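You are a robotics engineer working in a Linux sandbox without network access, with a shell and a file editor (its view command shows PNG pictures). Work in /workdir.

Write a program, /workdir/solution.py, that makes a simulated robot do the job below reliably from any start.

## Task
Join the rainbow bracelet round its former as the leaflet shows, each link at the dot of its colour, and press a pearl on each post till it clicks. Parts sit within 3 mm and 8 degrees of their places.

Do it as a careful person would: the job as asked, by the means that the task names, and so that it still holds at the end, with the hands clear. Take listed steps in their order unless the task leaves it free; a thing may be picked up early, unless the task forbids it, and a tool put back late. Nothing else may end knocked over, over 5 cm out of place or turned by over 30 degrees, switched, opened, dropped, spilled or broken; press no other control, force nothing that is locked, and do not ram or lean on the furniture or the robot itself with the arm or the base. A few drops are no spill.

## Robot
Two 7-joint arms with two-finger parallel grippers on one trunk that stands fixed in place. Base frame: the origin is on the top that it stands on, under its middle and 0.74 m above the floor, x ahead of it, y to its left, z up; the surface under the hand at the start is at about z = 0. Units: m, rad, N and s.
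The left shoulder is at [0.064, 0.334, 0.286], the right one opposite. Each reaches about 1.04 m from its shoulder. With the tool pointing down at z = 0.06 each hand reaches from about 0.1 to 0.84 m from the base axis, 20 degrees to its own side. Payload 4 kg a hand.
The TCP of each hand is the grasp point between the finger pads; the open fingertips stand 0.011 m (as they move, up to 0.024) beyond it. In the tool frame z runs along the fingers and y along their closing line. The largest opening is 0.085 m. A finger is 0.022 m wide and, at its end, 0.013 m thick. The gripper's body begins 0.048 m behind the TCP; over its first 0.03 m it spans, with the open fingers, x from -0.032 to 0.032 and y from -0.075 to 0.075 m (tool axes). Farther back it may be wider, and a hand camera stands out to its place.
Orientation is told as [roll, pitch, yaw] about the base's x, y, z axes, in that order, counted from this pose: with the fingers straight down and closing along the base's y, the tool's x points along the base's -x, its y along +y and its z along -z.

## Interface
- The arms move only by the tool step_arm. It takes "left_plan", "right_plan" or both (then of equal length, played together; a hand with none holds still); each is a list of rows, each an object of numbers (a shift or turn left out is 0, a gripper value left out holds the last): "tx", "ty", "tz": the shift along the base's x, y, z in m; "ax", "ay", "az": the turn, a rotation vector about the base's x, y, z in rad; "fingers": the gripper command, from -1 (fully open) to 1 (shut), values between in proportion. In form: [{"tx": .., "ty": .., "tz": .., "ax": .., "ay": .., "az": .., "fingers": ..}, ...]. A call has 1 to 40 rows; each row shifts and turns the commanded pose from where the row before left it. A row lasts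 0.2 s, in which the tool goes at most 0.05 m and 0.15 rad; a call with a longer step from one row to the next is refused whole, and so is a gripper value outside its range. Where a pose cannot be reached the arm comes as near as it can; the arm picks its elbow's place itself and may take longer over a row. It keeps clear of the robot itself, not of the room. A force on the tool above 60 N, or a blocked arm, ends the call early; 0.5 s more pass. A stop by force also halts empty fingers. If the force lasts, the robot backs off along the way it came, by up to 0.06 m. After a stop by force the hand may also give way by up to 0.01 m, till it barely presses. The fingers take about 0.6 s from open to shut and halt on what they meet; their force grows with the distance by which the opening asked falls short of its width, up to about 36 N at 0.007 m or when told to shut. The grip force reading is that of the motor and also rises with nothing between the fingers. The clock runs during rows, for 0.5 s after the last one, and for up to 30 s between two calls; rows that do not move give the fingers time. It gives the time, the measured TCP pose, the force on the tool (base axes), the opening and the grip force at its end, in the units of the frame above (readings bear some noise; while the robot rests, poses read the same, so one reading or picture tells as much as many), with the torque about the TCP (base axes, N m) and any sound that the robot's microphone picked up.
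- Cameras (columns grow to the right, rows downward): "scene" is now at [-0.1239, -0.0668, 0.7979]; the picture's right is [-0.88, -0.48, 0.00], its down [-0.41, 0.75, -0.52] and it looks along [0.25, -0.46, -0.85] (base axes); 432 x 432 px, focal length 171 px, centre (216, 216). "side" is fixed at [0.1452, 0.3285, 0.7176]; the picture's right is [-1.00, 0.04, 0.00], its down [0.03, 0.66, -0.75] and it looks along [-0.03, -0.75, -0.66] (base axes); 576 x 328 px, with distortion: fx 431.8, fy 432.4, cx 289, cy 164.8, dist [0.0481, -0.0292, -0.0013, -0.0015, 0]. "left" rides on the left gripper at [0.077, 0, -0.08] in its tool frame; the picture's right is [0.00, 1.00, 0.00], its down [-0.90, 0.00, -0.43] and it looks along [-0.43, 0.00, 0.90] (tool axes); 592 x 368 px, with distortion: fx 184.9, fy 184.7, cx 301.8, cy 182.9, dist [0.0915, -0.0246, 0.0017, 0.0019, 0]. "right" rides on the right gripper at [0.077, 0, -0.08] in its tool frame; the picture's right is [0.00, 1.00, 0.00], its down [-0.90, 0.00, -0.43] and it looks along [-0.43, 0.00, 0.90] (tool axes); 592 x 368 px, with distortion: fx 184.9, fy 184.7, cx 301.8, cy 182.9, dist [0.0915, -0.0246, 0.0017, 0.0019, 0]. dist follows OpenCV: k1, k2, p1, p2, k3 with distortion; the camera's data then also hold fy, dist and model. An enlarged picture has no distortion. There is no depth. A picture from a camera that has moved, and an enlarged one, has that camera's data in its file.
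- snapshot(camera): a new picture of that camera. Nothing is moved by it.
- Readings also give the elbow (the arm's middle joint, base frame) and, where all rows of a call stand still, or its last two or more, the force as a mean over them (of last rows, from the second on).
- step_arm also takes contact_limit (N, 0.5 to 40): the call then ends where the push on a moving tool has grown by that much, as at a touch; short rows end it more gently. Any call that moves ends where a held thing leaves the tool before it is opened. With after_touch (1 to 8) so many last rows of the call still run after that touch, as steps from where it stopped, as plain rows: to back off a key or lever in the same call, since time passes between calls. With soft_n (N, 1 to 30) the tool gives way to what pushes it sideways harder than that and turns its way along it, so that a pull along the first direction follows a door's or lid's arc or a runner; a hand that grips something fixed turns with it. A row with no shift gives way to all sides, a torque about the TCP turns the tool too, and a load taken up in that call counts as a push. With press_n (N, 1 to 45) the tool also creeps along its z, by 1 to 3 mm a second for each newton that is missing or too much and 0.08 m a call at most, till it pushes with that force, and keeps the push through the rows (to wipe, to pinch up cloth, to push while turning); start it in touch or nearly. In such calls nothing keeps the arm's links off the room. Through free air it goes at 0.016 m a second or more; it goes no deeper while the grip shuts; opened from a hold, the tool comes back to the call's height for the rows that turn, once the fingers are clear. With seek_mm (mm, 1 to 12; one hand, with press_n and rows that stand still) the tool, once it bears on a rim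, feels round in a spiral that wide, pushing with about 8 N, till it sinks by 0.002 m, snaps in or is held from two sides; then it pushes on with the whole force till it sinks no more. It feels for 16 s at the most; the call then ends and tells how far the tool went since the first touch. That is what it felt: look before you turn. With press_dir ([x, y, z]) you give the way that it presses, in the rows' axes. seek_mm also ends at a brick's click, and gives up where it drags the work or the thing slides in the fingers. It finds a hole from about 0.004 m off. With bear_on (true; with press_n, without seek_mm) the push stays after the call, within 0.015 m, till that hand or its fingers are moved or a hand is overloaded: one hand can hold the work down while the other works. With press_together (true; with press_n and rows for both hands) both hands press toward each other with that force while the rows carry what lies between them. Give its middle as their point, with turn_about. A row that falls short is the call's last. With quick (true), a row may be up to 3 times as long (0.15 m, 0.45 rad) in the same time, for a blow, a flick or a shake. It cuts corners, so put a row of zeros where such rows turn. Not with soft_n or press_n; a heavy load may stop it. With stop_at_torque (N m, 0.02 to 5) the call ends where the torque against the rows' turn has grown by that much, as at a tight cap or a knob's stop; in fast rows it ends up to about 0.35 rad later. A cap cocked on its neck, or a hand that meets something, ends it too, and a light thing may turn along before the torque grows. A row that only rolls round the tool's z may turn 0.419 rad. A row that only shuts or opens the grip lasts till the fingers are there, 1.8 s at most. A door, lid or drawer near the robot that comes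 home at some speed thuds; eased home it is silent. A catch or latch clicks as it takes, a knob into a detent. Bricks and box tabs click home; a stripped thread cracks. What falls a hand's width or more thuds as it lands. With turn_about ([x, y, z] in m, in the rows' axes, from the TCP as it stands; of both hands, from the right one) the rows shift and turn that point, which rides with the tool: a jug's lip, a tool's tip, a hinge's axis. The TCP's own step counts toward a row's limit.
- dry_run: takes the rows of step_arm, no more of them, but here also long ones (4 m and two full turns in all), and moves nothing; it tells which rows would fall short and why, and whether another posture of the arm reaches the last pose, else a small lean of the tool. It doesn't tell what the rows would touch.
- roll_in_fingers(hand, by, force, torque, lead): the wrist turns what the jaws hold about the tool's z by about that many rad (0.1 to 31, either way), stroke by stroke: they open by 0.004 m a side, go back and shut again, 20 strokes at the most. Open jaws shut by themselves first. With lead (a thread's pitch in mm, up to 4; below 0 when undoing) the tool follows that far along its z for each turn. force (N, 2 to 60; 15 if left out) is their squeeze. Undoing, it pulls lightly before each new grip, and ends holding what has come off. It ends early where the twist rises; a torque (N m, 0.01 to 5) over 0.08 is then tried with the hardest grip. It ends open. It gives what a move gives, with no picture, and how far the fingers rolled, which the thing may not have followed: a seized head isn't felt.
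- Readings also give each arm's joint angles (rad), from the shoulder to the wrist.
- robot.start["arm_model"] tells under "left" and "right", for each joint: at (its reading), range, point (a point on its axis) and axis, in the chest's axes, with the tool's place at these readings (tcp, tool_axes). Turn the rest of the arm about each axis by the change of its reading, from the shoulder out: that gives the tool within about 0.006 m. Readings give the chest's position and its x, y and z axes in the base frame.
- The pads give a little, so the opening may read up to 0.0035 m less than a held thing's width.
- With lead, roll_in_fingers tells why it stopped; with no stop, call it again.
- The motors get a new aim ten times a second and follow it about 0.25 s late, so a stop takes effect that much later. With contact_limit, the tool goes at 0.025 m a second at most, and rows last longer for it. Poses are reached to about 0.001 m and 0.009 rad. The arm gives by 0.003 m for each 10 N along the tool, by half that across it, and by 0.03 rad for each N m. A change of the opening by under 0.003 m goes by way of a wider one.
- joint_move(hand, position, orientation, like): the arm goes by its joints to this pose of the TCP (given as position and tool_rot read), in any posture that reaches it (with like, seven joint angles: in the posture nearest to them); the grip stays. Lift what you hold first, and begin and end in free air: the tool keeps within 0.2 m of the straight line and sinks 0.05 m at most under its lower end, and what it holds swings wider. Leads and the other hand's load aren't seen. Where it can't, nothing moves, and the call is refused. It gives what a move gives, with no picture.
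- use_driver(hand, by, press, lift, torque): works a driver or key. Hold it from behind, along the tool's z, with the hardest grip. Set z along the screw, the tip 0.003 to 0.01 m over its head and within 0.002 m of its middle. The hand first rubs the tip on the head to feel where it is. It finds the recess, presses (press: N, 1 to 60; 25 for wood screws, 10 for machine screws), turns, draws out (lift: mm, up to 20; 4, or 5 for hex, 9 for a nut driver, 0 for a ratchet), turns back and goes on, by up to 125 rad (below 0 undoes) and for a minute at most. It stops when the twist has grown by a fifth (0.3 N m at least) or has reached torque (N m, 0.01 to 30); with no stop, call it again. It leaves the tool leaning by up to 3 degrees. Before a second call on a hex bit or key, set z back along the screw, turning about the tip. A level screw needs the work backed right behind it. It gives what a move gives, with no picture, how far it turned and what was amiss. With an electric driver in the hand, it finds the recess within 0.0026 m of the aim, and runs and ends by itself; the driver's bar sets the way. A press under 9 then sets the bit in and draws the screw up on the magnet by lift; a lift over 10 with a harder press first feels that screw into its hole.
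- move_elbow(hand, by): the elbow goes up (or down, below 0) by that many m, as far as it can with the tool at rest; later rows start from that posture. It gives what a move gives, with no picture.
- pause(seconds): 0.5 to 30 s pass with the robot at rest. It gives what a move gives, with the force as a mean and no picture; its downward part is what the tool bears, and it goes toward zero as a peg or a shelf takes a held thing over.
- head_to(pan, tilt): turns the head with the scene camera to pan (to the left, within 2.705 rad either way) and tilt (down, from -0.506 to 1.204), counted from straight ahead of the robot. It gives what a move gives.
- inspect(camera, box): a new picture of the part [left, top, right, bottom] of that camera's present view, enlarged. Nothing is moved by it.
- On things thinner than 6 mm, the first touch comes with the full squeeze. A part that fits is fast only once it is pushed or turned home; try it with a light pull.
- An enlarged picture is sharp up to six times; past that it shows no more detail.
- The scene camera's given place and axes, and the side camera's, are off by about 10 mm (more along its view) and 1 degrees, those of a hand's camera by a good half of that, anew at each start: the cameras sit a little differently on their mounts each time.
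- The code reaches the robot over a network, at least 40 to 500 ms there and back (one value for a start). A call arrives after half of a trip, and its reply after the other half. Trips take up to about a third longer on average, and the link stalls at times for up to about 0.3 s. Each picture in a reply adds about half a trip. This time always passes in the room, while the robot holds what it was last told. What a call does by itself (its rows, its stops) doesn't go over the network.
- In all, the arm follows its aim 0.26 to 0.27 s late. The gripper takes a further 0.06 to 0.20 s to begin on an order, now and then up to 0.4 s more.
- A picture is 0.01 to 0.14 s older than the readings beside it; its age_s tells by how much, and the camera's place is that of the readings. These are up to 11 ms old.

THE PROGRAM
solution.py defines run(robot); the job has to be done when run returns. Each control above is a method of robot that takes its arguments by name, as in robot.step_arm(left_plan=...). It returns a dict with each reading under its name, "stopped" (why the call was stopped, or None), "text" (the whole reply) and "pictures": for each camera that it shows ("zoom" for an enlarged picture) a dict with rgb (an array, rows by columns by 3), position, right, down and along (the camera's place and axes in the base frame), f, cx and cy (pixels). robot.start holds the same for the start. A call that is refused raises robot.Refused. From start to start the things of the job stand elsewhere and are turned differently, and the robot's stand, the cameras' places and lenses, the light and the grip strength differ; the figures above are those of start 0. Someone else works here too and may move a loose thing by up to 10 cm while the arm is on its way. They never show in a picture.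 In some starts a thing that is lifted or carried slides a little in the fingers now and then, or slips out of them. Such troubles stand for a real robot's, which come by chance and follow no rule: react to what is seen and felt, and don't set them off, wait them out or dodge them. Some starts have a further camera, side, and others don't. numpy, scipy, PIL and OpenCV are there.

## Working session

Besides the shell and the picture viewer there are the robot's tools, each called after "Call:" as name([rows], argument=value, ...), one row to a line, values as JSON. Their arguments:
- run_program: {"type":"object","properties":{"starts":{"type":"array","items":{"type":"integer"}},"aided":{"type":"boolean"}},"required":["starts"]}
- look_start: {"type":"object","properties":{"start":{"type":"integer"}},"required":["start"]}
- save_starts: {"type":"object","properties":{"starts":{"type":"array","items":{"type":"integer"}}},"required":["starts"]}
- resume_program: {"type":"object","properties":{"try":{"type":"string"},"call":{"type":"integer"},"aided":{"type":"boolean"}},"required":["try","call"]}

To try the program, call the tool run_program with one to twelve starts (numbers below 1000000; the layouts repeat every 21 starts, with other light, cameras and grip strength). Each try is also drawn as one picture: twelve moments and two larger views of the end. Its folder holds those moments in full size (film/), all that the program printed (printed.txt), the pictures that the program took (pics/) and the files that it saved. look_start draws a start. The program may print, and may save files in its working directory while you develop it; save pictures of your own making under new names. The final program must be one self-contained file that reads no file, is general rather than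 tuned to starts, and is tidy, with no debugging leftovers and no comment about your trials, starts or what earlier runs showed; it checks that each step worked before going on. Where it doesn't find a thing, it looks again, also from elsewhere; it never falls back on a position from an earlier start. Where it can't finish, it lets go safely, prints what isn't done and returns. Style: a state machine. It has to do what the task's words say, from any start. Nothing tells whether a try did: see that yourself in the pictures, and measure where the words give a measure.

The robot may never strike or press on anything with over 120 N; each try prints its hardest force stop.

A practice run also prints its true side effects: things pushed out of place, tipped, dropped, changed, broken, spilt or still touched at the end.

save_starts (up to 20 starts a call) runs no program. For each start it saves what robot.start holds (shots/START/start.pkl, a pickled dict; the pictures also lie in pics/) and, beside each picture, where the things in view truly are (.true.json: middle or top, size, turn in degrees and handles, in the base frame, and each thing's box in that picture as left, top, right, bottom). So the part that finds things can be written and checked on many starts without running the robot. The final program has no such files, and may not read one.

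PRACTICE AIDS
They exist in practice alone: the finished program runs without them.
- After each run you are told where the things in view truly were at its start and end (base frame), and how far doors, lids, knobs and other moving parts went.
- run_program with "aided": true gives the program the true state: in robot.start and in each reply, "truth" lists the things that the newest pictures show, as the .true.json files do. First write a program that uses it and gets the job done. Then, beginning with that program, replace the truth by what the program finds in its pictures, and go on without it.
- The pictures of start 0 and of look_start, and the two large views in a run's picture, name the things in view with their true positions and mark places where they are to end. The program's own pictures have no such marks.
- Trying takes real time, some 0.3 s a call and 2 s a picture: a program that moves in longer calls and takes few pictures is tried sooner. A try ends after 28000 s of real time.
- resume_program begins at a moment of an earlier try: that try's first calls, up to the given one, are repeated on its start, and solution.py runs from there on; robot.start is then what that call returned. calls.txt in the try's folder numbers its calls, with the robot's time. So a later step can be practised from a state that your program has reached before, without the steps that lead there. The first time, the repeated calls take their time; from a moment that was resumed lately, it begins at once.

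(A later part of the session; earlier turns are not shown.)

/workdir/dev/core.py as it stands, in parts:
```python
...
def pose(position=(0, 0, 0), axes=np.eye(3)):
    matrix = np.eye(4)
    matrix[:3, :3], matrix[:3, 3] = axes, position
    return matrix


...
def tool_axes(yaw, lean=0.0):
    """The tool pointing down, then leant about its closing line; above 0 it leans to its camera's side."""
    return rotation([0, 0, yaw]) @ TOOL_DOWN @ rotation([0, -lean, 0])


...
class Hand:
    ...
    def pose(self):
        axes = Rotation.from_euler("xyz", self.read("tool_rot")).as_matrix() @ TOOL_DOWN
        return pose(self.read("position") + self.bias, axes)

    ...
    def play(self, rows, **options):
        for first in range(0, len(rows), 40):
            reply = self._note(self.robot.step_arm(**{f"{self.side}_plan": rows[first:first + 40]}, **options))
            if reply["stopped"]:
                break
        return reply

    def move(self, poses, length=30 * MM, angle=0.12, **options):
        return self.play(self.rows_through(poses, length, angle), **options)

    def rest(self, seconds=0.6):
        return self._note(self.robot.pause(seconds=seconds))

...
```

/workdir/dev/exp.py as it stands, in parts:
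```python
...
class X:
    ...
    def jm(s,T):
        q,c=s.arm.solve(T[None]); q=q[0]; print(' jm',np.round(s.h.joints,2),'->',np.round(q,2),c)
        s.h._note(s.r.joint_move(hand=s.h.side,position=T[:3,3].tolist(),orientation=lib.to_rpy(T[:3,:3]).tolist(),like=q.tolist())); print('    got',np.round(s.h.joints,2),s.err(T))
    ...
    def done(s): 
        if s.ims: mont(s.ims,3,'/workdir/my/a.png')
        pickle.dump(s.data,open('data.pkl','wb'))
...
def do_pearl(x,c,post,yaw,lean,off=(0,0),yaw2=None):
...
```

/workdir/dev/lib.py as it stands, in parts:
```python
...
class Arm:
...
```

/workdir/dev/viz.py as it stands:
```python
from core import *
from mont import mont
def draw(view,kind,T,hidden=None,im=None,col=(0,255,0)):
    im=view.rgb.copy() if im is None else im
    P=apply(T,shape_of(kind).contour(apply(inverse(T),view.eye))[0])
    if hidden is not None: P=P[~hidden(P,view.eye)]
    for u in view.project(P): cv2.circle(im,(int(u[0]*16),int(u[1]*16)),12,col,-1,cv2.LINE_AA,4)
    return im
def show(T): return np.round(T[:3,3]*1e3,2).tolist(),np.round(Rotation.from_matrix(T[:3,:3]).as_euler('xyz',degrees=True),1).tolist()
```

```bash
cd /workdir; cat runs/015_start8/printed.txt | cut -c1-200
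```

```text
 jm [ 0.96  0.61  0.08  1.59  0.48  1.18 -2.18] -> [-0.02  0.83 -0.43  1.45  0.17  1.34  2.71] [0.51988328]
    got [-0.03  0.83 -0.45  1.46  0.19  1.34  2.7 ] ([-0.2, -0.1, 0.3], [5.0, -5.0, 5.0])
orange iou 0.71 ([459.02, 209.67, 0.31], [-0.0, 0.0, 178.3]) 0.84
 jm [-0.03  0.83 -0.45  1.46  0.19  1.34  2.7 ] -> [-0.02  0.92 -0.47  1.35  0.2   1.44  2.72] [0.56657239]
    got [-0.01  0.92 -0.45  1.35  0.19  1.44  2.73] ([-0.5, 0.3, -0.1], [3.0, -1.0, 0.0])
([459.08, 209.47, 0.21], [-0.0, 0.0, 178.3]) 0.8073181581752241
   adj ([0.2, -0.2, 0.0], [2.0, -1.0, 0.0])
!grip [0.4604, 0.2087, 0.0377] [0.5, -0.7, 0.6] open 0.0479 26.0 stop None []
 in hand ([-0.32, 0.38, -0.18], [0.3, 0.0, 0.1]) 0.77
 jm [-0.02  0.94 -0.46  1.35  0.2   1.43  2.73] -> [ 0.91  0.85  0.34  1.3  -0.04  1.5  -2.7 ] [0.42521805]
    got [ 0.92  0.86  0.36  1.3  -0.05  1.5  -2.69] ([0.3, 0.1, 0.4], [1.0, -2.0, 2.0])
 in hand ([-0.0, 0.07, -0.04], [0.2, -0.2, -0.0]) 0.82
   adj ([-0.7, -0.2, 0.5], [4.0, 4.0, -1.0])
   adj ([-0.7, -0.2, 0.6], [2.0, 4.0, -0.0])
   adj ([0.5, 0.2, -0.5], [4.0, 5.0, -0.0])
   adj ([0.5, 0.2, -0.5], [2.0, 4.0, -0.0])
   adj ([0.6, -0.9, 0.7], [2.0, 4.0, -0.0])
   adj ([0.1, 0.3, -0.2], [2.0, 4.0, -0.0])
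!down [0.4149, 0.0758, 0.069] [-0.1, 0.0, 0.4] open 0.0479 25.6 stop stopped in row 9 (left hand): the force on the tool changed by as much as was asked; the commanded pose now lies on the row's line,
  at ([-0.2, 0.0, 18.4], [4.0, 4.0, 1.0])
!rest [0.415, 0.0758, 0.069] [-0.4, -0.5, 0.6] open 0.0479 25.7 stop None []
  at ([-0.1, 0.0, 18.4], [4.0, 4.0, 1.0])
 in hand ([0.02, 0.04, -0.12], [0.2, -0.1, -0.2]) 0.83
!open [0.4145, 0.0763, 0.069] [0.3, 0.1, -0.6] open 0.06 0.0 stop None []
placed ([-0.34, 0.07, 0.03], [-0.2, 2.2, 2.5]) 0.78
 jm [ 0.93  0.79  0.39  1.23 -0.04  1.63 -2.67] -> [ 0.83  0.7   0.02  1.63 -0.6   0.56  1.23] [0.06614396]
    got [ 0.81  0.7  -0.    1.63 -0.58  0.56  1.22] ([0.2, 0.9, -0.6], [0.0, 2.0, -1.0])
green iou 0.77 ([398.31, -165.05, 0.17], [-0.0, -0.0, 23.4]) 0.81
 jm [ 0.81  0.7  -0.    1.63 -0.58  0.56  1.22] -> [ 0.9   0.7  -0.04  1.66 -0.12  0.45  0.34] [0.02847419]
    got [ 0.9   0.7  -0.04  1.66 -0.13  0.45  0.34] ([-0.4, 0.9, -0.6], [-1.0, 2.0, 1.0])
([398.16, -165.01, 0.03], [-0.0, -0.0, 23.5]) 0.7886794750881199
   adj ([-0.2, 0.4, 0.3], [-0.0, 2.0, -1.0])
!grip [0.3964, -0.1612, 0.0361] [0.5, 0.7, -0.1] open 0.0146 26.2 stop None []
 in hand ([-0.01, -0.14, -0.05], [-0.0, -0.1, 0.9]) 0.12
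 jm [ 0.92  0.71 -0.03  1.67 -0.12  0.43  0.33] -> [ 0.4   0.55  0.01  1.83 -0.52  0.71  1.58] [0.0542903]
    got [ 0.39  0.55  0.    1.83 -0.52  0.7   1.58] ([0.4, 0.7, 0.0], [-3.0, -2.0, 4.0])
 in hand ([-0.17, 0.07, 0.07], [0.0, 0.3, 0.3]) 0.15
   adj ([0.0, -0.3, 0.4], [1.0, 8.0, 1.0])
!down [0.4608, 0.0548, 0.0664] [-0.4, -0.6, 0.1] open 0.0141 25.9 stop stopped in row 11 (left hand): the force on the tool changed by as much as was asked; the commanded pose now lies on the row's li
  at ([-0.7, 0.1, 17.9], [-7.0, 5.0, -1.0])
!rest [0.4608, 0.0547, 0.0666] [0.1, -1.0, 0.9] open 0.0141 25.4 stop None []
  at ([-0.7, 0.0, 18.1], [3.0, 6.0, -2.0])
 in hand ([-0.58, -0.06, 0.38], [0.3, 0.7, 1.0]) 0.18
!open [0.4608, 0.0548, 0.0665] [-0.3, 0.1, -0.1] open 0.026 0.0 stop None []
placed ([-1.26, -0.44, -0.07], [-1.0, 4.0, -0.1]) 0.08
```

View /workdir/my/a.png

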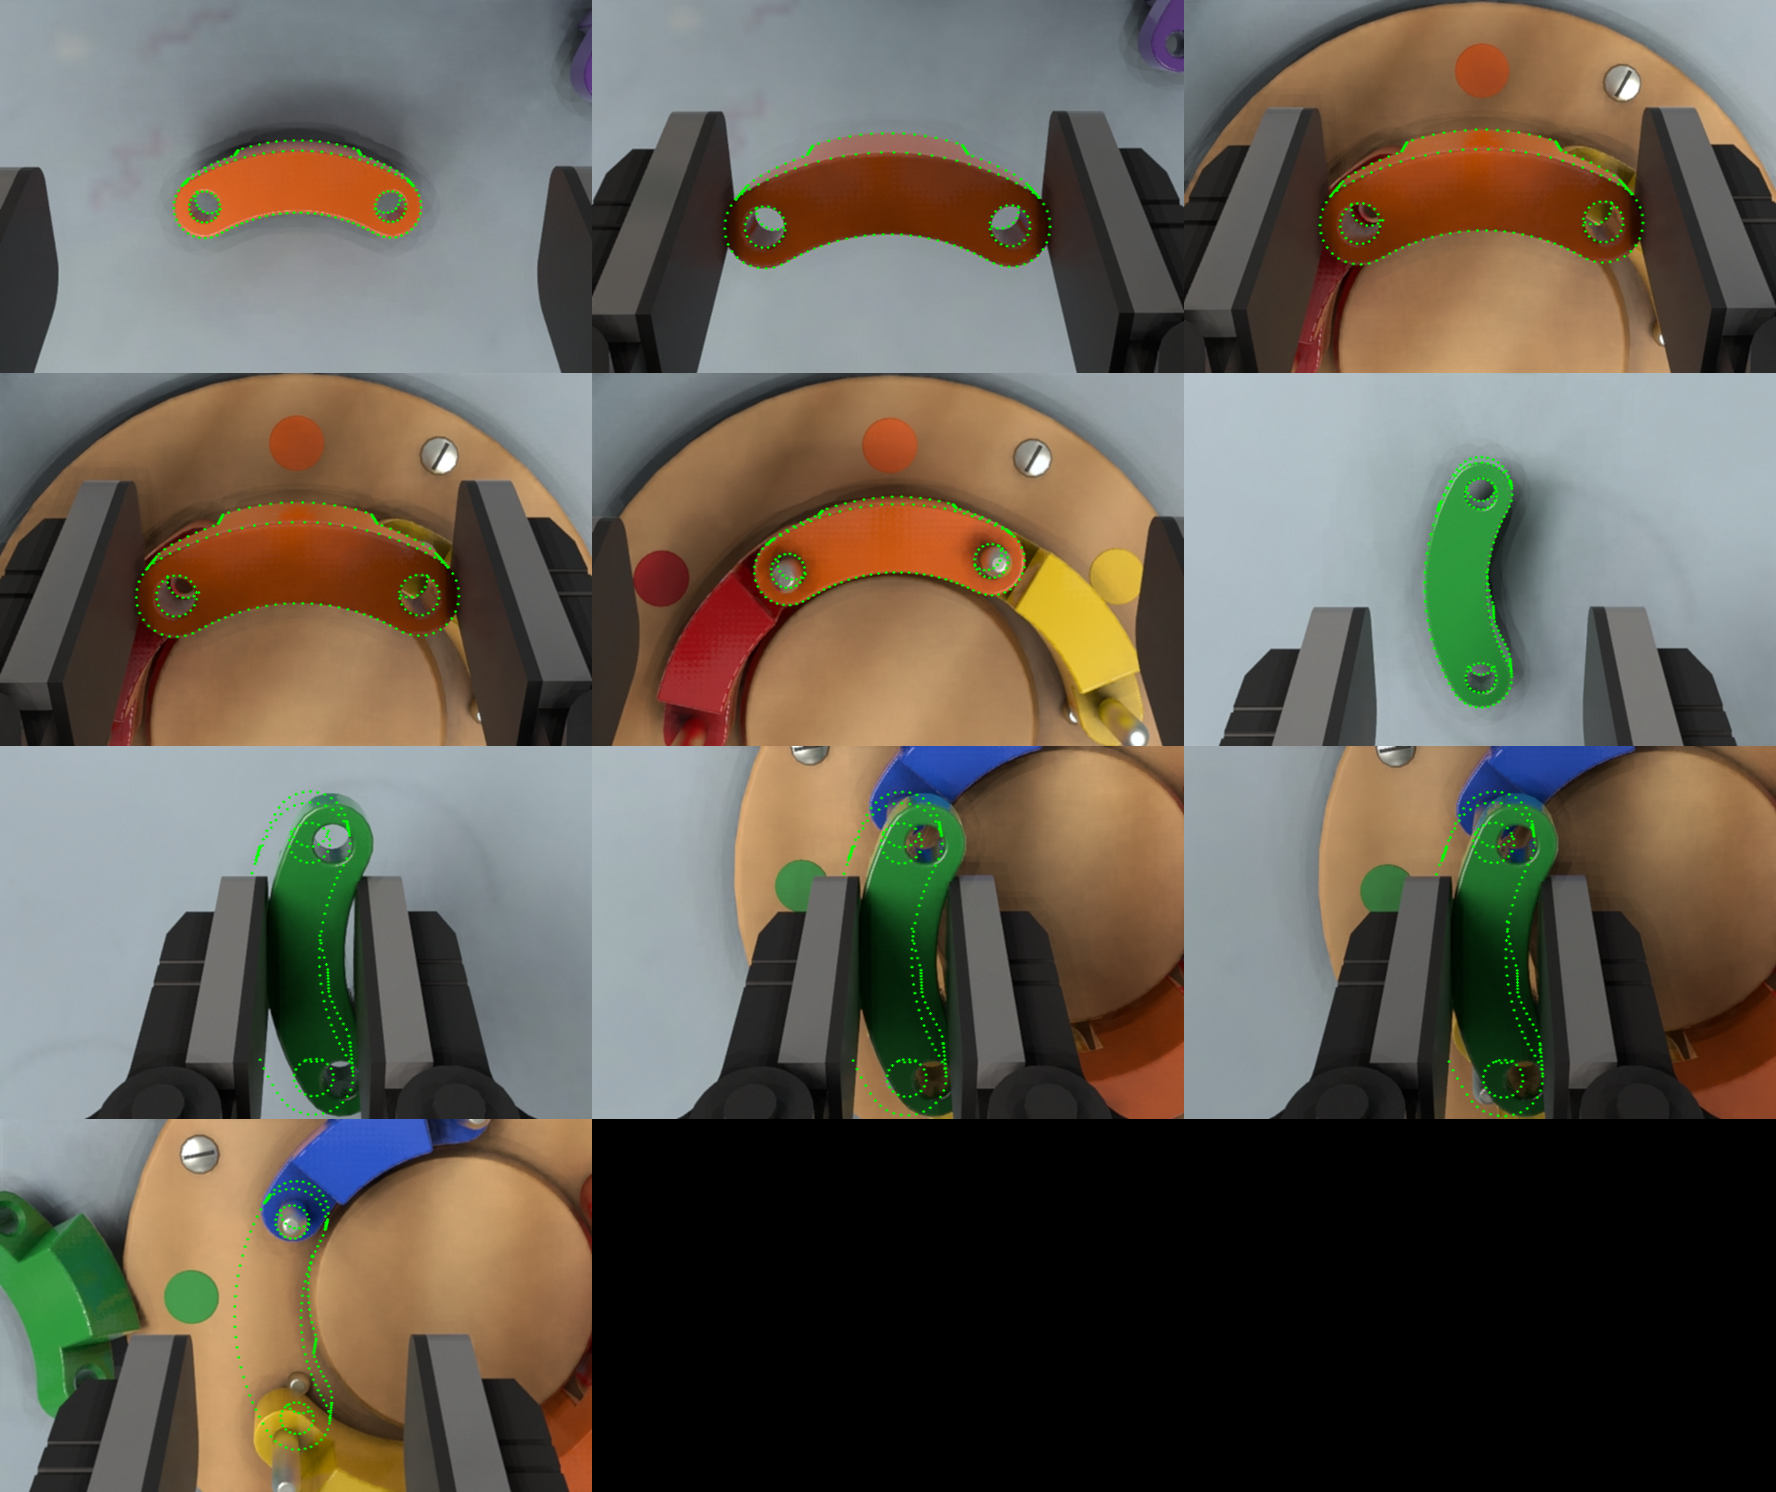

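```bash
cd /workdir
sed -n 69,100p runs/015_start8/calls.txt | tr '\n' ';'
cat > solution.py <<'E'
import sys; sys.path.insert(0,'/workdir/dev')
from exp import *
def run(robot):
    x=X(robot); h=x.h
    try:
        for ax in ('tx','ty'):
          for sg in (1,-1):
            for i in range(8):
                r=h.play([{ax:sg*0.0003},{}]); print(ax,sg,r['left_position'],r['left_joint angles'],r['left_tool_rot'])
        print('updown')
        for i in range(6):
            r=h.play([{'tz':0.005}]*2); print('up',r['left_position'],r['left_joint angles'])
            r=h.play([{'tz':-0.005}]*2); print('dn',r['left_position'],r['left_joint angles'])
        for i in range(4):
            r=h.rest(0.5); print('rest',r['left_position'],r['left_joint angles'])
    finally: x.done()
E
```

```text
69 146.7 s step_arm;70 162.0 s joint_move;71 163.6 s pause;72 164.1 s inspect;73 166.1 s joint_move;74 167.8 s pause;75 168.3 s inspect;76 170.3 s step_arm;77 171.9 s step_arm;78 174.3 s step_arm;79 175.9 s pause;80 177.3 s step_arm;81 179.0 s pause;82 179.5 s inspect;83 197.8 s joint_move;84 199.3 s step_arm;85 200.9 s pause;86 201.5 s inspect;87 203.6 s step_arm;88 205.2 s step_arm;89 206.8 s step_arm;90 208.6 s step_arm;91 210.3 s step_arm;92 211.9 s step_arm;93 214.7 s step_arm;94 216.3 s pause;95 216.9 s inspect;96 219.1 s step_arm;97 220.5 s step_arm;98 222.2 s pause;99 222.7 s inspect;100 224.8 s step_arm;
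```

Call:
resume_program(try="015_start8", call=83)

```text
start 8: the program ran to its end; ended at 256 s after 48 calls; force stops 0; side effects: none; picture: runs/016_start8/film.png
truly, at the start (base frame, m): bracelet link middle [0.457, 0.209, 0.011], turned 178.0 degrees; bracelet link middle [0.315, -0.125, 0.015], turned -179.0 degrees; bracelet link middle [0.401, -0.165, 0.011], turned 24.0 degrees; bracelet link middle [0.406, 0.191, 0.015], turned -137.0 degrees; bracelet link middle [0.423, 0.285, 0.011], turned -145.0 degrees; pearl cap middle [0.317, -0.039, 0.011], turned 91.0 degrees; pearl cap middle [0.316, 0.011, 0.011], turned 91.0 degrees; pearl cap middle [0.315, 0.061, 0.011], turned 91.0 degrees; pearl cap middle [0.314, 0.111, 0.011], turned 91.0 degrees; pearl cap middle [0.313, 0.161, 0.011], turned 91.0 degrees; pearl cap middle [0.312, 0.211, 0.011], turned 91.0 degrees; rainbow bracelet leaflet middle [0.169, -0.023, 0.133], turned 89.0 degrees; starter link middle [0.396, 0.05, 0.027], turned -180.0 degrees; felt pearl pad middle [0.315, 0.086, 0.003], turned 91.0 degrees
truly, at the end (base frame, m): bracelet link middle [0.493, 0.24, 0.008], turned -125.0 degrees; bracelet link middle [0.448, 0.084, 0.028], turned 68.0 degrees; bracelet link middle [0.401, -0.165, 0.011], turned 24.0 degrees; bracelet link middle [0.447, 0.021, 0.027], turned -60.0 degrees; bracelet link middle [0.423, 0.285, 0.011], turned -145.0 degrees; pearl cap middle [0.317, -0.039, 0.011], turned 91.0 degrees; pearl cap middle [0.316, 0.011, 0.011], turned 91.0 degrees; pearl cap middle [0.315, 0.061, 0.011], turned 91.0 degrees; pearl cap middle [0.314, 0.111, 0.011], turned 91.0 degrees; pearl cap middle [0.313, 0.161, 0.011], turned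 91.0 degrees; pearl cap middle [0.312, 0.211, 0.011], turned 91.0 degrees; starter link middle [0.396, 0.05, 0.027], turned -180.0 degrees; felt pearl pad middle [0.315, 0.086, 0.003], turned 91.0 degrees; rainbow bracelet leaflet middle [0.169, -0.023, 0.133], turned 89.0 degrees
1, -0.241, 0.363, 1.592] [0.003, 0.522, 1.702]
ty 1 [0.4431, 0.171, 0.0873] [-0.473, 0.703, -0.695, 2.103, -0.241, 0.365, 1.593] [0.005, 0.522, 1.702]
ty 1 [0.4431, 0.1709, 0.0872] [-0.473, 0.703, -0.693, 2.103, -0.241, 0.365, 1.593] [0.005, 0.522, 1.702]
ty 1 [0.4431, 0.1709, 0.0872] [-0.473, 0.703, -0.693, 2.103, -0.241, 0.365, 1.593] [0.005, 0.522, 1.702]
ty -1 [0.4431, 0.1709, 0.0872] [-0.473, 0.703, -0.693, 2.103, -0.241, 0.365, 1.593] [0.005, 0.522, 1.702]
ty -1 [0.4431, 0.1709, 0.0872] [-0.473, 0.703, -0.695, 2.103, -0.241, 0.365, 1.593] [0.005, 0.522, 1.702]
ty -1 [0.4421, 0.1694, 0.0872] [-0.469, 0.703, -0.695, 2.105, -0.241, 0.361, 1.592] [0.005, 0.522, 1.7]
ty -1 [0.4433, 0.1698, 0.0874] [-0.469, 0.703, -0.693, 2.101, -0.241, 0.363, 1.592] [0.005, 0.522, 1.702]
ty -1 [0.4433, 0.1698, 0.0874] [-0.469, 0.703, -0.693, 2.101, -0.241, 0.363, 1.592] [0.005, 0.522, 1.702]
ty -1 [0.4423, 0.1695, 0.0875] [-0.471, 0.703, -0.695, 2.105, -0.241, 0.361, 1.592] [0.005, 0.522, 1.702]
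ty -1 [0.4423, 0.1695, 0.0875] [-0.471, 0.703, -0.695, 2.105, -0.241, 0.361, 1.592] [0.005, 0.522, 1.702]
ty -1 [0.4426, 0.1693, 0.0871] [-0.469, 0.705, -0.695, 2.105, -0.241, 0.36, 1.59] [0.005, 0.522, 1.702]
updown
up [0.443, 0.1695, 0.0967] [-0.476, 0.681, -0.702, 2.098, -0.244, 0.389, 1.583]
dn [0.4421, 0.1685, 0.0865] [-0.468, 0.705, -0.695, 2.105, -0.237, 0.358, 1.587]
up [0.4439, 0.1691, 0.097] [-0.476, 0.679, -0.703, 2.094, -0.241, 0.391, 1.578]
dn [0.4426, 0.1687, 0.0869] [-0.469, 0.707, -0.696, 2.103, -0.234, 0.36, 1.585]
up [0.443, 0.1676, 0.0977] [-0.473, 0.679, -0.705, 2.096, -0.239, 0.389, 1.573]
dn [0.443, 0.168, 0.0867] [-0.468, 0.707, -0.696, 2.103, -0.23, 0.36, 1.58]
up [0.443, 0.1692, 0.0966] [-0.478, 0.681, -0.707, 2.096, -0.236, 0.387, 1.573]
dn [0.4428, 0.1683, 0.0868] [-0.469, 0.709, -0.698, 2.103, -0.229, 0.358, 1.578]
up [0.443, 0.1693, 0.0961] [-0.48, 0.682, -0.709, 2.098, -0.232, 0.386, 1.571]
dn [0.4436, 0.1692, 0.0871] [-0.473, 0.707, -0.7, 2.101, -0.225, 0.363, 1.576]
up [0.4432, 0.1694, 0.0967] [-0.48, 0.682, -0.709, 2.096, -0.229, 0.387, 1.567]
dn [0.4431, 0.1691, 0.0863] [-0.473, 0.71, -0.702, 2.103, -0.222, 0.358, 1.574]
rest [0.4431, 0.1692, 0.0865] [-0.473, 0.709, -0.702, 2.103, -0.222, 0.358, 1.573]
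rest [0.4431, 0.1692, 0.0865] [-0.473, 0.709, -0.702, 2.103, -0.222, 0.358, 1.573]
rest [0.4431, 0.1692, 0.0865] [-0.473, 0.709, -0.702, 2.103, -0.222, 0.358, 1.573]
rest [0.4431, 0.1692, 0.0865] [-0.473, 0.709, -0.702, 2.103, -0.222, 0.358, 1.573]
```

```bash
cd /workdir; cat runs/016_start8/printed.txt | cut -c1-200
```

```text
tx 1 [0.4428, 0.1684, 0.0866] [-0.466, 0.705, -0.693, 2.105, -0.243, 0.36, 1.592] [0.005, 0.522, 1.702]
tx 1 [0.4428, 0.1684, 0.0866] [-0.466, 0.705, -0.693, 2.105, -0.243, 0.36, 1.592] [0.005, 0.522, 1.702]
tx 1 [0.4436, 0.1688, 0.0867] [-0.466, 0.705, -0.691, 2.101, -0.243, 0.361, 1.592] [0.005, 0.522, 1.702]
tx 1 [0.4436, 0.1689, 0.0867] [-0.466, 0.705, -0.691, 2.101, -0.243, 0.361, 1.592] [0.005, 0.522, 1.702]
tx 1 [0.4449, 0.1682, 0.0863] [-0.463, 0.707, -0.689, 2.098, -0.241, 0.363, 1.59] [0.005, 0.522, 1.702]
tx 1 [0.4449, 0.1682, 0.0863] [-0.463, 0.707, -0.689, 2.098, -0.243, 0.363, 1.59] [0.005, 0.522, 1.702]
tx 1 [0.4449, 0.1682, 0.0863] [-0.463, 0.707, -0.689, 2.098, -0.241, 0.363, 1.59] [0.005, 0.522, 1.702]
tx 1 [0.4459, 0.1682, 0.0864] [-0.463, 0.707, -0.688, 2.094, -0.241, 0.365, 1.59] [0.005, 0.522, 1.702]
tx -1 [0.4459, 0.1682, 0.0865] [-0.463, 0.707, -0.688, 2.094, -0.241, 0.365, 1.59] [0.005, 0.522, 1.702]
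tx -1 [0.4448, 0.1678, 0.0865] [-0.463, 0.707, -0.689, 2.098, -0.241, 0.363, 1.59] [0.005, 0.522, 1.702]
tx -1 [0.4446, 0.1689, 0.0864] [-0.466, 0.707, -0.691, 2.098, -0.241, 0.363, 1.592] [0.005, 0.522, 1.702]
tx -1 [0.4437, 0.1687, 0.0865] [-0.466, 0.707, -0.691, 2.101, -0.241, 0.36, 1.592] [0.005, 0.522, 1.702]
tx -1 [0.4437, 0.1687, 0.0865] [-0.466, 0.707, -0.691, 2.101, -0.241, 0.361, 1.592] [0.005, 0.522, 1.702]
tx -1 [0.4437, 0.1687, 0.0865] [-0.466, 0.707, -0.691, 2.101, -0.241, 0.361, 1.592] [0.005, 0.522, 1.702]
tx -1 [0.4427, 0.1683, 0.0864] [-0.466, 0.705, -0.693, 2.105, -0.243, 0.358, 1.592] [0.005, 0.522, 1.702]
tx -1 [0.4427, 0.1683, 0.0864] [-0.466, 0.705, -0.693, 2.105, -0.243, 0.358, 1.592] [0.005, 0.522, 1.702]
ty 1 [0.4427, 0.1683, 0.0864] [-0.466, 0.705, -0.693, 2.105, -0.243, 0.358, 1.592] [0.005, 0.522, 1.702]
ty 1 [0.4423, 0.1695, 0.0865] [-0.469, 0.705, -0.693, 2.105, -0.241, 0.358, 1.592] [0.005, 0.522, 1.702]
ty 1 [0.4423, 0.1695, 0.0865] [-0.469, 0.705, -0.693, 2.105, -0.241, 0.358, 1.592] [0.005, 0.522, 1.702]
ty 1 [0.4424, 0.1695, 0.0865] [-0.469, 0.705, -0.693, 2.105, -0.241, 0.358, 1.592] [0.005, 0.522, 1.702]
ty 1 [0.4435, 0.1697, 0.0873] [-0.469, 0.703, -0.693, 2.101, -0.241, 0.363, 1.592] [0.003, 0.522, 1.702]
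ty 1 [0.4431, 0.171, 0.0873] [-0.473, 0.703, -0.695, 2.103, -0.241, 0.365, 1.593] [0.005, 0.522, 1.702]
ty 1 [0.4431, 0.1709, 0.0872] [-0.473, 0.703, -0.693, 2.103, -0.241, 0.365, 1.593] [0.005, 0.522, 1.702]
ty 1 [0.4431, 0.1709, 0.0872] [-0.473, 0.703, -0.693, 2.103, -0.241, 0.365, 1.593] [0.005, 0.522, 1.702]
ty -1 [0.4431, 0.1709, 0.0872] [-0.473, 0.703, -0.693, 2.103, -0.241, 0.365, 1.593] [0.005, 0.522, 1.702]
ty -1 [0.4431, 0.1709, 0.0872] [-0.473, 0.703, -0.695, 2.103, -0.241, 0.365, 1.593] [0.005, 0.522, 1.702]
ty -1 [0.4421, 0.1694, 0.0872] [-0.469, 0.703, -0.695, 2.105, -0.241, 0.361, 1.592] [0.005, 0.522, 1.7]
ty -1 [0.4433, 0.1698, 0.0874] [-0.469, 0.703, -0.693, 2.101, -0.241, 0.363, 1.592] [0.005, 0.522, 1.702]
ty -1 [0.4433, 0.1698, 0.0874] [-0.469, 0.703, -0.693, 2.101, -0.241, 0.363, 1.592] [0.005, 0.522, 1.702]
ty -1 [0.4423, 0.1695, 0.0875] [-0.471, 0.703, -0.695, 2.105, -0.241, 0.361, 1.592] [0.005, 0.522, 1.702]
ty -1 [0.4423, 0.1695, 0.0875] [-0.471, 0.703, -0.695, 2.105, -0.241, 0.361, 1.592] [0.005, 0.522, 1.702]
ty -1 [0.4426, 0.1693, 0.0871] [-0.469, 0.705, -0.695, 2.105, -0.241, 0.36, 1.59] [0.005, 0.522, 1.702]
updown
up [0.443, 0.1695, 0.0967] [-0.476, 0.681, -0.702, 2.098, -0.244, 0.389, 1.583]
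dn [0.4421, 0.1685, 0.0865] [-0.468, 0.705, -0.695, 2.105, -0.237, 0.358, 1.587]
up [0.4439, 0.1691, 0.097] [-0.476, 0.679, -0.703, 2.094, -0.241, 0.391, 1.578]
dn [0.4426, 0.1687, 0.0869] [-0.469, 0.707, -0.696, 2.103, -0.234, 0.36, 1.585]
up [0.443, 0.1676, 0.0977] [-0.473, 0.679, -0.705, 2.096, -0.239, 0.389, 1.573]
dn [0.443, 0.168, 0.0867] [-0.468, 0.707, -0.696, 2.103, -0.23, 0.36, 1.58]
up [0.443, 0.1692, 0.0966] [-0.478, 0.681, -0.707, 2.096, -0.236, 0.387, 1.573]
dn [0.4428, 0.1683, 0.0868] [-0.469, 0.709, -0.698, 2.103, -0.229, 0.358, 1.578]
up [0.443, 0.1693, 0.0961] [-0.48, 0.682, -0.709, 2.098, -0.232, 0.386, 1.571]
dn [0.4436, 0.1692, 0.0871] [-0.473, 0.707, -0.7, 2.101, -0.225, 0.363, 1.576]
up [0.4432, 0.1694, 0.0967] [-0.48, 0.682, -0.709, 2.096, -0.229, 0.387, 1.567]
dn [0.4431, 0.1691, 0.0863] [-0.473, 0.71, -0.702, 2.103, -0.222, 0.358, 1.574]
rest [0.4431, 0.1692, 0.0865] [-0.473, 0.709, -0.702, 2.103, -0.222, 0.358, 1.573]
rest [0.4431, 0.1692, 0.0865] [-0.473, 0.709, -0.702, 2.103, -0.222, 0.358, 1.573]
rest [0.4431, 0.1692, 0.0865] [-0.473, 0.709, -0.702, 2.103, -0.222, 0.358, 1.573]
rest [0.4431, 0.1692, 0.0865] [-0.473, 0.709, -0.702, 2.103, -0.222, 0.358, 1.573]
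```

View /workdir/runs/016_start8/film.png

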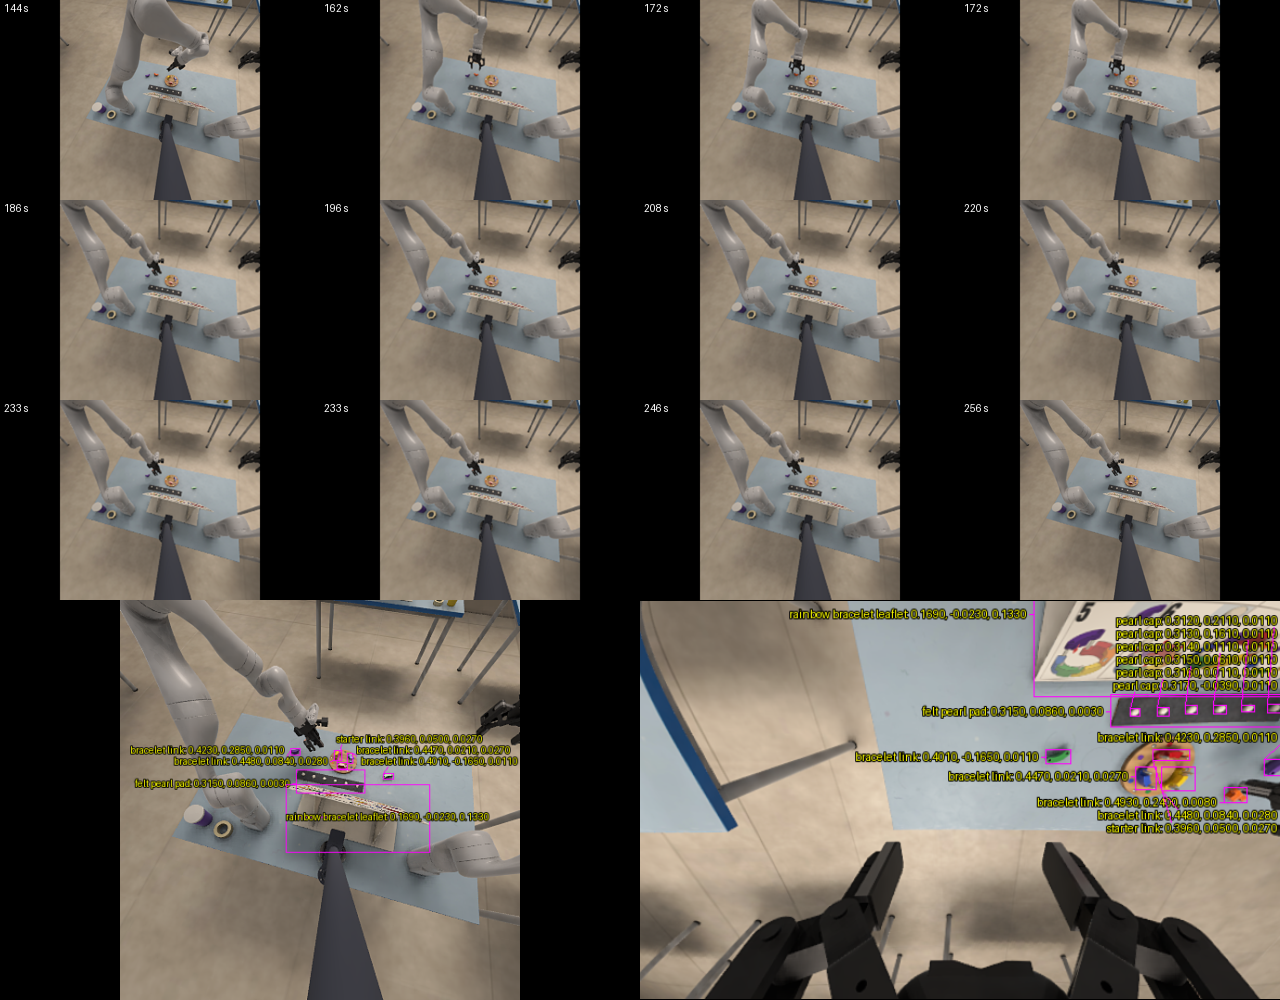

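```bash
cd /workdir; for r in 013 014 015 016; do sed -n '30,70p' runs/${r}_start8/calls.txt | awk '{printf "%s:%s ",$1,$2}'; echo; done; sed -n '70,86p' runs/016_start8/calls.txt | tr '\n' ';'; ls runs/016_start8/pics runs/015_start8/pics | head -40
```

```text
30:61.0 31:61.5 32:63.5 33:65.4 34:68.7 35:70.3 36:70.8 37:74.0 38:75.7 39:76.2 40:78.6 41:80.3 42:82.1 43:83.8 44:85.2 45:86.8 46:88.2 47:89.8 48:90.4 49:95.9 50:97.4 51:99.0 52:99.5 53:101.7 54:103.4 55:106.6 56:108.2 57:108.7 58:110.8 59:112.8 60:114.5 61:114.9 62:117.0 
30:58.9 31:59.5 32:61.5 33:63.4 34:65.4 35:81.3 36:82.9 37:83.4 38:85.6 39:87.3 40:87.9 41:90.0 42:91.6 43:93.2 44:95.0 45:97.3 46:98.9 47:100.4 48:102.0 49:102.6 50:119.2 51:120.9 52:122.5 53:123.0 54:125.1 55:126.7 56:128.4 57:130.0 58:131.7 59:133.3 60:136.4 61:138.0 62:138.5 63:140.6 64:142.1 65:143.7 66:144.2 67:146.2 68:147.8 69:162.9 70:164.6 
30:58.9 31:59.5 32:61.5 33:63.4 34:65.0 35:81.0 36:82.3 37:82.8 38:85.0 39:86.7 40:87.1 41:89.1 42:90.7 43:92.3 44:93.8 45:96.2 46:97.8 47:99.0 48:100.6 49:101.2 50:117.8 51:119.2 52:120.8 53:121.3 54:123.4 55:125.0 56:126.4 57:128.1 58:129.7 59:131.4 60:134.2 61:135.6 62:136.2 63:138.4 64:139.9 65:141.5 66:142.0 67:143.6 68:145.2 69:146.7 70:162.0 
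30:58.9 31:59.5 32:61.5 33:63.4 34:65.0 35:81.0 36:82.3 37:82.8 38:85.0 39:86.7 40:87.1 41:89.1 42:90.7 43:92.3 44:93.8 45:96.2 46:97.8 47:99.0 48:100.6 49:101.2 50:117.8 51:119.2 52:120.8 53:121.3 54:123.4 55:125.0 56:126.4 57:128.1 58:129.7 59:131.4 60:134.2 61:135.6 62:136.2 63:138.4 64:139.9 65:141.5 66:142.0 67:143.6 68:145.2 69:146.7 70:162.0 
70 162.0 s joint_move;71 163.3 s pause;72 163.8 s inspect;73 165.9 s joint_move;74 167.5 s pause;75 168.0 s inspect;76 170.0 s step_arm;77 171.7 s step_arm;78 173.8 s step_arm;79 175.4 s pause;80 176.8 s step_arm;81 178.5 s pause;82 179.0 s inspect;83 185.9 s joint_move;84 187.3 s step_arm;85 188.8 s step_arm;86 190.2 s step_arm;runs/015_start8/pics:
093_zoom.json
093_zoom.png
096_zoom.json
096_zoom.png
104_zoom.json
104_zoom.png
109_zoom.json
109_zoom.png
119_zoom.json
119_zoom.png
124_zoom.json
124_zoom.png
130_zoom.json
130_zoom.png
133_zoom.json
133_zoom.png
141_zoom.json
141_zoom.png
145_zoom.json
145_zoom.png
150_zoom.json
150_zoom.png
154_zoom.json
154_zoom.pngls: cannot access 'runs/016_start8/pics': No such file or directory
```

```bash
cd /workdir
cat > solution.py <<'E'
import sys; sys.path.insert(0,'/workdir/dev')
from exp import *
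def run(robot):
    x=X(robot); h=x.h
    robot.step_arm(right_plan=[dict(ty=-0.04)]*8)
    try:
        x.jm(pose([0.36,0.06,0.2],tool_axes(0,-30*DEG)))
        do_pearl(x,[0.315,0.061],30,0,-30)
        do_pearl(x,[0.316,0.011],-30,0,-30,off=(0.0,0.0012))
    finally: x.done()
E
```

```text
(no output)
```

Call:
run_program(starts=[8])

```text
start 8: the program ran to its end; ended at 159 s after 89 calls; force stops 0; side effects: none; picture: runs/017_start8/film.png
truly, at the start (base frame, m): bracelet link middle [0.457, 0.209, 0.011], turned 178.0 degrees; bracelet link middle [0.315, -0.125, 0.015], turned -179.0 degrees; bracelet link middle [0.401, -0.165, 0.011], turned 24.0 degrees; bracelet link middle [0.406, 0.191, 0.015], turned -137.0 degrees; bracelet link middle [0.423, 0.285, 0.011], turned -145.0 degrees; pearl cap middle [0.317, -0.039, 0.011], turned 91.0 degrees; pearl cap middle [0.316, 0.011, 0.011], turned 91.0 degrees; pearl cap middle [0.315, 0.061, 0.011], turned 91.0 degrees; pearl cap middle [0.314, 0.111, 0.011], turned 91.0 degrees; pearl cap middle [0.313, 0.161, 0.011], turned 91.0 degrees; pearl cap middle [0.312, 0.211, 0.011], turned 91.0 degrees; rainbow bracelet leaflet middle [0.169, -0.023, 0.133], turned 89.0 degrees; starter link middle [0.396, 0.05, 0.027], turned -180.0 degrees; felt pearl pad middle [0.315, 0.086, 0.003], turned 91.0 degrees
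truly, at the end (base frame, m): bracelet link middle [0.457, 0.209, 0.011], turned 178.0 degrees; bracelet link middle [0.315, -0.125, 0.015], turned -179.0 degrees; bracelet link middle [0.401, -0.165, 0.011], turned 24.0 degrees; bracelet link middle [0.406, 0.191, 0.015], turned -137.0 degrees; bracelet link middle [0.423, 0.285, 0.011], turned -145.0 degrees; pearl cap middle [0.317, -0.039, 0.011], turned 91.0 degrees; pearl cap middle [0.399, 0.068, 0.039], turned 91.0 degrees; pearl cap middle [0.399, 0.032, 0.039], turned 90.0 degrees; pearl cap middle [0.314, 0.111, 0.011], turned 91.0 degrees; pearl cap middle [0.313, 0.161, 0.011], turned 91.0 degrees; pearl cap middle [0.312, 0.211, 0.011], turned 91.0 degrees; starter link middle [0.397, 0.05, 0.027], turned 180.0 degrees; felt pearl pad middle [0.315, 0.086, 0.003], turned 91.0 degrees; rainbow bracelet leaflet middle [0.169, -0.023, 0.133], turned 89.0 degrees
.2, 2.1] [-1.0, -0.1, 6.6] None []
   z [0.9, -0.3, 2.0] [-1.3, 0.8, 8.6] None []
   z [0.4, -0.3, 1.1] [-1.3, 1.4, 8.9] None ['heard: snap']
   z [0.5, -0.4, 1.1] [-1.5, 2.5, 11.0] None []
   z [0.4, -0.5, 1.1] [-0.9, 1.9, 12.4] None []
   z [0.3, -0.4, 1.1] [-0.5, 0.7, 14.0] None []
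   z [0.6, -0.4, 1.0] [-2.4, 0.1, 16.9] None []
   z [0.6, -0.6, 0.7] [-0.9, 1.4, 17.8] None []
 in hand ([-0.02, -0.02, 0.33], [0.0, 0.2, 0.0]) 0.92
!open [0.4039, 0.0316, 0.0613] [-0.5, 0.0, 0.1] open 0.0246 0.1 stop None []
placed ([-0.11, -0.39, 2.84], [0.0, 0.0, -0.0]) 0.98
 jm [ 0.43  0.92 -0.21  1.32 -0.12  1.35  2.6 ] -> [ 0.59  0.83 -0.1   1.57 -0.26  1.18  2.62] [0.11015192]
    got [ 0.6   0.83 -0.1   1.57 -0.26  1.18  2.62] ([-0.2, 1.1, 0.7], [-0.0, -2.0, -5.0])
([315.82, 11.92, 5.33], [0.0, 0.0, 0.0]) 0.9502015488408456
   adj ([-0.3, -0.0, -0.0], [-0.0, 0.0, 3.0])
!grip [0.3195, 0.0114, 0.0338] [-0.8, -0.3, -0.6] open 0.0133 25.5 stop None []
 in hand ([0.15, -0.14, 0.24], [0.1, 0.1, -0.0]) 0.93
 jm [ 0.59  0.81 -0.1   1.57 -0.27  1.2   2.61] -> [ 0.37  0.86 -0.2   1.4  -0.11  1.35  2.65] [0.24029448]
    got [ 0.35  0.86 -0.23  1.39 -0.1   1.36  2.64] ([-0.7, 0.5, -0.1], [-2.0, 7.0, -1.0])
 in hand ([-0.06, -0.02, 0.17], [-0.1, 0.1, 0.0]) 0.91
   adj ([-0.1, -0.2, 1.1], [2.0, -9.0, -2.0])
   adj ([1.2, -0.0, 0.1], [2.0, -9.0, -1.0])
   adj ([0.3, -0.2, 0.5], [2.0, -9.0, -2.0])
   adj ([0.2, -0.1, 0.4], [2.0, -9.0, -2.0])
   z [0.2, -0.0, 9.0] [0.6, -0.4, 0.0] None []
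   z [0.1, -0.1, 8.0] [-0.6, 0.2, 0.7] None []
   z [0.1, -0.2, 6.9] [0.6, 0.0, 0.7] None []
   z [0.2, -0.1, 6.0] [-0.1, -0.4, -0.4] None []
   z [0.2, -0.2, 6.1] [-0.9, 0.0, 0.6] None []
   z [0.1, -0.3, 4.0] [-0.2, 0.8, 1.2] None []
   z [0.1, -0.3, 4.2] [-0.1, -0.4, -0.7] None []
   z [0.2, -0.4, 2.2] [0.3, -0.4, 0.3] None []
   z [-0.1, 0.1, 2.1] [-0.4, -1.0, 2.7] None []
   z [0.0, -0.3, 2.0] [-0.7, -0.3, 4.3] None []
   z [0.1, -0.2, 1.9] [0.4, -1.5, 7.4] None []
   z [0.3, -0.2, 1.8] [-0.1, -1.2, 8.1] None []
   z [-0.2, -0.4, 0.9] [-0.9, -2.1, 9.6] None ['heard: snap']
   z [-0.1, -0.5, 0.9] [-1.1, -0.2, 11.2] None []
   z [0.0, -0.5, 0.9] [-1.1, 0.1, 10.2] None []
   z [0.1, -0.5, 0.9] [-2.2, 0.0, 12.1] None []
   z [0.1, -0.4, 0.8] [-2.0, -0.9, 15.0] None []
   z [0.3, -0.4, 0.8] [-1.6, -2.1, 15.9] None []
 in hand ([-0.05, 0.04, 0.3], [0.0, 0.1, 0.0]) 0.91
!open [0.4023, 0.0688, 0.0621] [-0.4, -0.3, 0.5] open 0.0233 0.0 stop None []
placed ([-0.03, -0.94, 2.63], [-0.0, 0.0, -0.0]) 0.97
```

```bash
cd /workdir; cat runs/017_start8/printed.txt | cut -c1-220
```

```text
 jm [ 0.77  0.36  1.16  1.7  -0.34  1.31 -2.69] -> [ 0.47  0.65 -0.1   1.43 -0.21  1.51  2.63] [0.14970846]
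    got [ 0.44  0.65 -0.17  1.43 -0.18  1.5   2.6 ] ([-0.1, 0.5, -0.4], [3.0, -6.0, 4.0])
 jm [ 0.43  0.66 -0.17  1.43 -0.18  1.51  2.6 ] -> [ 0.46  0.79 -0.18  1.68 -0.18  1.12  2.64] [0.20630116]
    got [ 0.46  0.79 -0.18  1.68 -0.18  1.13  2.64] ([0.4, 0.1, -0.5], [2.0, 3.0, 5.0])
([314.83, 61.79, 5.33], [0.0, 0.0, 0.0]) 0.9514427524585649
   adj ([-0.5, -0.2, -0.3], [-0.0, 0.0, -3.0])
   adj ([0.1, -0.1, -0.7], [-0.0, 0.0, -3.0])
!grip [0.3192, 0.061, 0.0329] [-0.6, -0.3, 0.4] open 0.0132 26.3 stop None []
 in hand ([-0.37, -0.18, 0.14], [-0.0, 0.1, -0.0]) 0.92
 jm [ 0.45  0.77 -0.19  1.67 -0.18  1.15  2.63] -> [ 0.47  0.89 -0.13  1.31 -0.17  1.39  2.64] [0.17156775]
    got [ 0.44  0.9  -0.19  1.31 -0.14  1.4   2.61] ([0.3, 0.9, 0.1], [1.0, 3.0, -2.0])
 in hand ([-0.1, -0.01, 0.18], [-0.0, 0.1, -0.0]) 0.92
   adj ([-0.6, 0.2, 0.7], [-1.0, 0.0, -2.0])
   adj ([-0.4, -0.9, 0.8], [-1.0, 0.0, -2.0])
   adj ([-0.9, -0.1, -0.2], [-1.0, 0.0, -2.0])
   adj ([0.5, -0.6, 0.7], [-1.0, 0.0, -2.0])
   adj ([0.3, 0.3, -0.3], [-1.0, 0.0, -2.0])
   adj ([0.3, 0.2, -0.2], [-1.0, 0.0, -2.0])
   z [0.4, 0.4, 8.5] [0.0, -0.8, 0.8] None []
   z [0.3, 0.4, 7.6] [-0.7, 0.3, 0.6] None []
   z [0.3, 0.4, 6.4] [-0.1, -0.6, -0.1] None []
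   z [0.3, 0.4, 5.8] [0.6, 0.1, 0.3] None []
   z [0.3, 0.4, 5.9] [0.6, 0.6, -0.2] None []
   z [-0.5, 0.0, 4.7] [-0.4, 0.2, 1.0] None []
   z [-0.4, -0.2, 3.2] [0.5, -0.9, 0.4] None []
   z [0.8, 0.2, 2.6] [0.0, 0.4, 0.3] None []
   z [0.7, 0.3, 2.3] [-0.9, -0.3, 2.7] None []
   z [0.4, 0.4, 2.2] [1.6, -0.3, 3.4] None []
   z [0.7, 0.2, 2.1] [-1.0, -0.1, 6.6] None []
   z [0.9, -0.3, 2.0] [-1.3, 0.8, 8.6] None []
   z [0.4, -0.3, 1.1] [-1.3, 1.4, 8.9] None ['heard: snap']
   z [0.5, -0.4, 1.1] [-1.5, 2.5, 11.0] None []
   z [0.4, -0.5, 1.1] [-0.9, 1.9, 12.4] None []
   z [0.3, -0.4, 1.1] [-0.5, 0.7, 14.0] None []
   z [0.6, -0.4, 1.0] [-2.4, 0.1, 16.9] None []
   z [0.6, -0.6, 0.7] [-0.9, 1.4, 17.8] None []
 in hand ([-0.02, -0.02, 0.33], [0.0, 0.2, 0.0]) 0.92
!open [0.4039, 0.0316, 0.0613] [-0.5, 0.0, 0.1] open 0.0246 0.1 stop None []
placed ([-0.11, -0.39, 2.84], [0.0, 0.0, -0.0]) 0.98
 jm [ 0.43  0.92 -0.21  1.32 -0.12  1.35  2.6 ] -> [ 0.59  0.83 -0.1   1.57 -0.26  1.18  2.62] [0.11015192]
    got [ 0.6   0.83 -0.1   1.57 -0.26  1.18  2.62] ([-0.2, 1.1, 0.7], [-0.0, -2.0, -5.0])
([315.82, 11.92, 5.33], [0.0, 0.0, 0.0]) 0.9502015488408456
   adj ([-0.3, -0.0, -0.0], [-0.0, 0.0, 3.0])
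!grip [0.3195, 0.0114, 0.0338] [-0.8, -0.3, -0.6] open 0.0133 25.5 stop None []
 in hand ([0.15, -0.14, 0.24], [0.1, 0.1, -0.0]) 0.93
 jm [ 0.59  0.81 -0.1   1.57 -0.27  1.2   2.61] -> [ 0.37  0.86 -0.2   1.4  -0.11  1.35  2.65] [0.24029448]
    got [ 0.35  0.86 -0.23  1.39 -0.1   1.36  2.64] ([-0.7, 0.5, -0.1], [-2.0, 7.0, -1.0])
 in hand ([-0.06, -0.02, 0.17], [-0.1, 0.1, 0.0]) 0.91
   adj ([-0.1, -0.2, 1.1], [2.0, -9.0, -2.0])
   adj ([1.2, -0.0, 0.1], [2.0, -9.0, -1.0])
   adj ([0.3, -0.2, 0.5], [2.0, -9.0, -2.0])
   adj ([0.2, -0.1, 0.4], [2.0, -9.0, -2.0])
   z [0.2, -0.0, 9.0] [0.6, -0.4, 0.0] None []
   z [0.1, -0.1, 8.0] [-0.6, 0.2, 0.7] None []
   z [0.1, -0.2, 6.9] [0.6, 0.0, 0.7] None []
   z [0.2, -0.1, 6.0] [-0.1, -0.4, -0.4] None []
   z [0.2, -0.2, 6.1] [-0.9, 0.0, 0.6] None []
   z [0.1, -0.3, 4.0] [-0.2, 0.8, 1.2] None []
   z [0.1, -0.3, 4.2] [-0.1, -0.4, -0.7] None []
   z [0.2, -0.4, 2.2] [0.3, -0.4, 0.3] None []
   z [-0.1, 0.1, 2.1] [-0.4, -1.0, 2.7] None []
   z [0.0, -0.3, 2.0] [-0.7, -0.3, 4.3] None []
   z [0.1, -0.2, 1.9] [0.4, -1.5, 7.4] None []
   z [0.3, -0.2, 1.8] [-0.1, -1.2, 8.1] None []
   z [-0.2, -0.4, 0.9] [-0.9, -2.1, 9.6] None ['heard: snap']
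   z [-0.1, -0.5, 0.9] [-1.1, -0.2, 11.2] None []
   z [0.0, -0.5, 0.9] [-1.1, 0.1, 10.2] None []
   z [0.1, -0.5, 0.9] [-2.2, 0.0, 12.1] None []
   z [0.1, -0.4, 0.8] [-2.0, -0.9, 15.0] None []
   z [0.3, -0.4, 0.8] [-1.6, -2.1, 15.9] None []
 in hand ([-0.05, 0.04, 0.3], [0.0, 0.1, 0.0]) 0.91
!open [0.4023, 0.0688, 0.0621] [-0.4, -0.3, 0.5] open 0.0233 0.0 stop None []
placed ([-0.03, -0.94, 2.63], [-0.0, 0.0, -0.0]) 0.97
```

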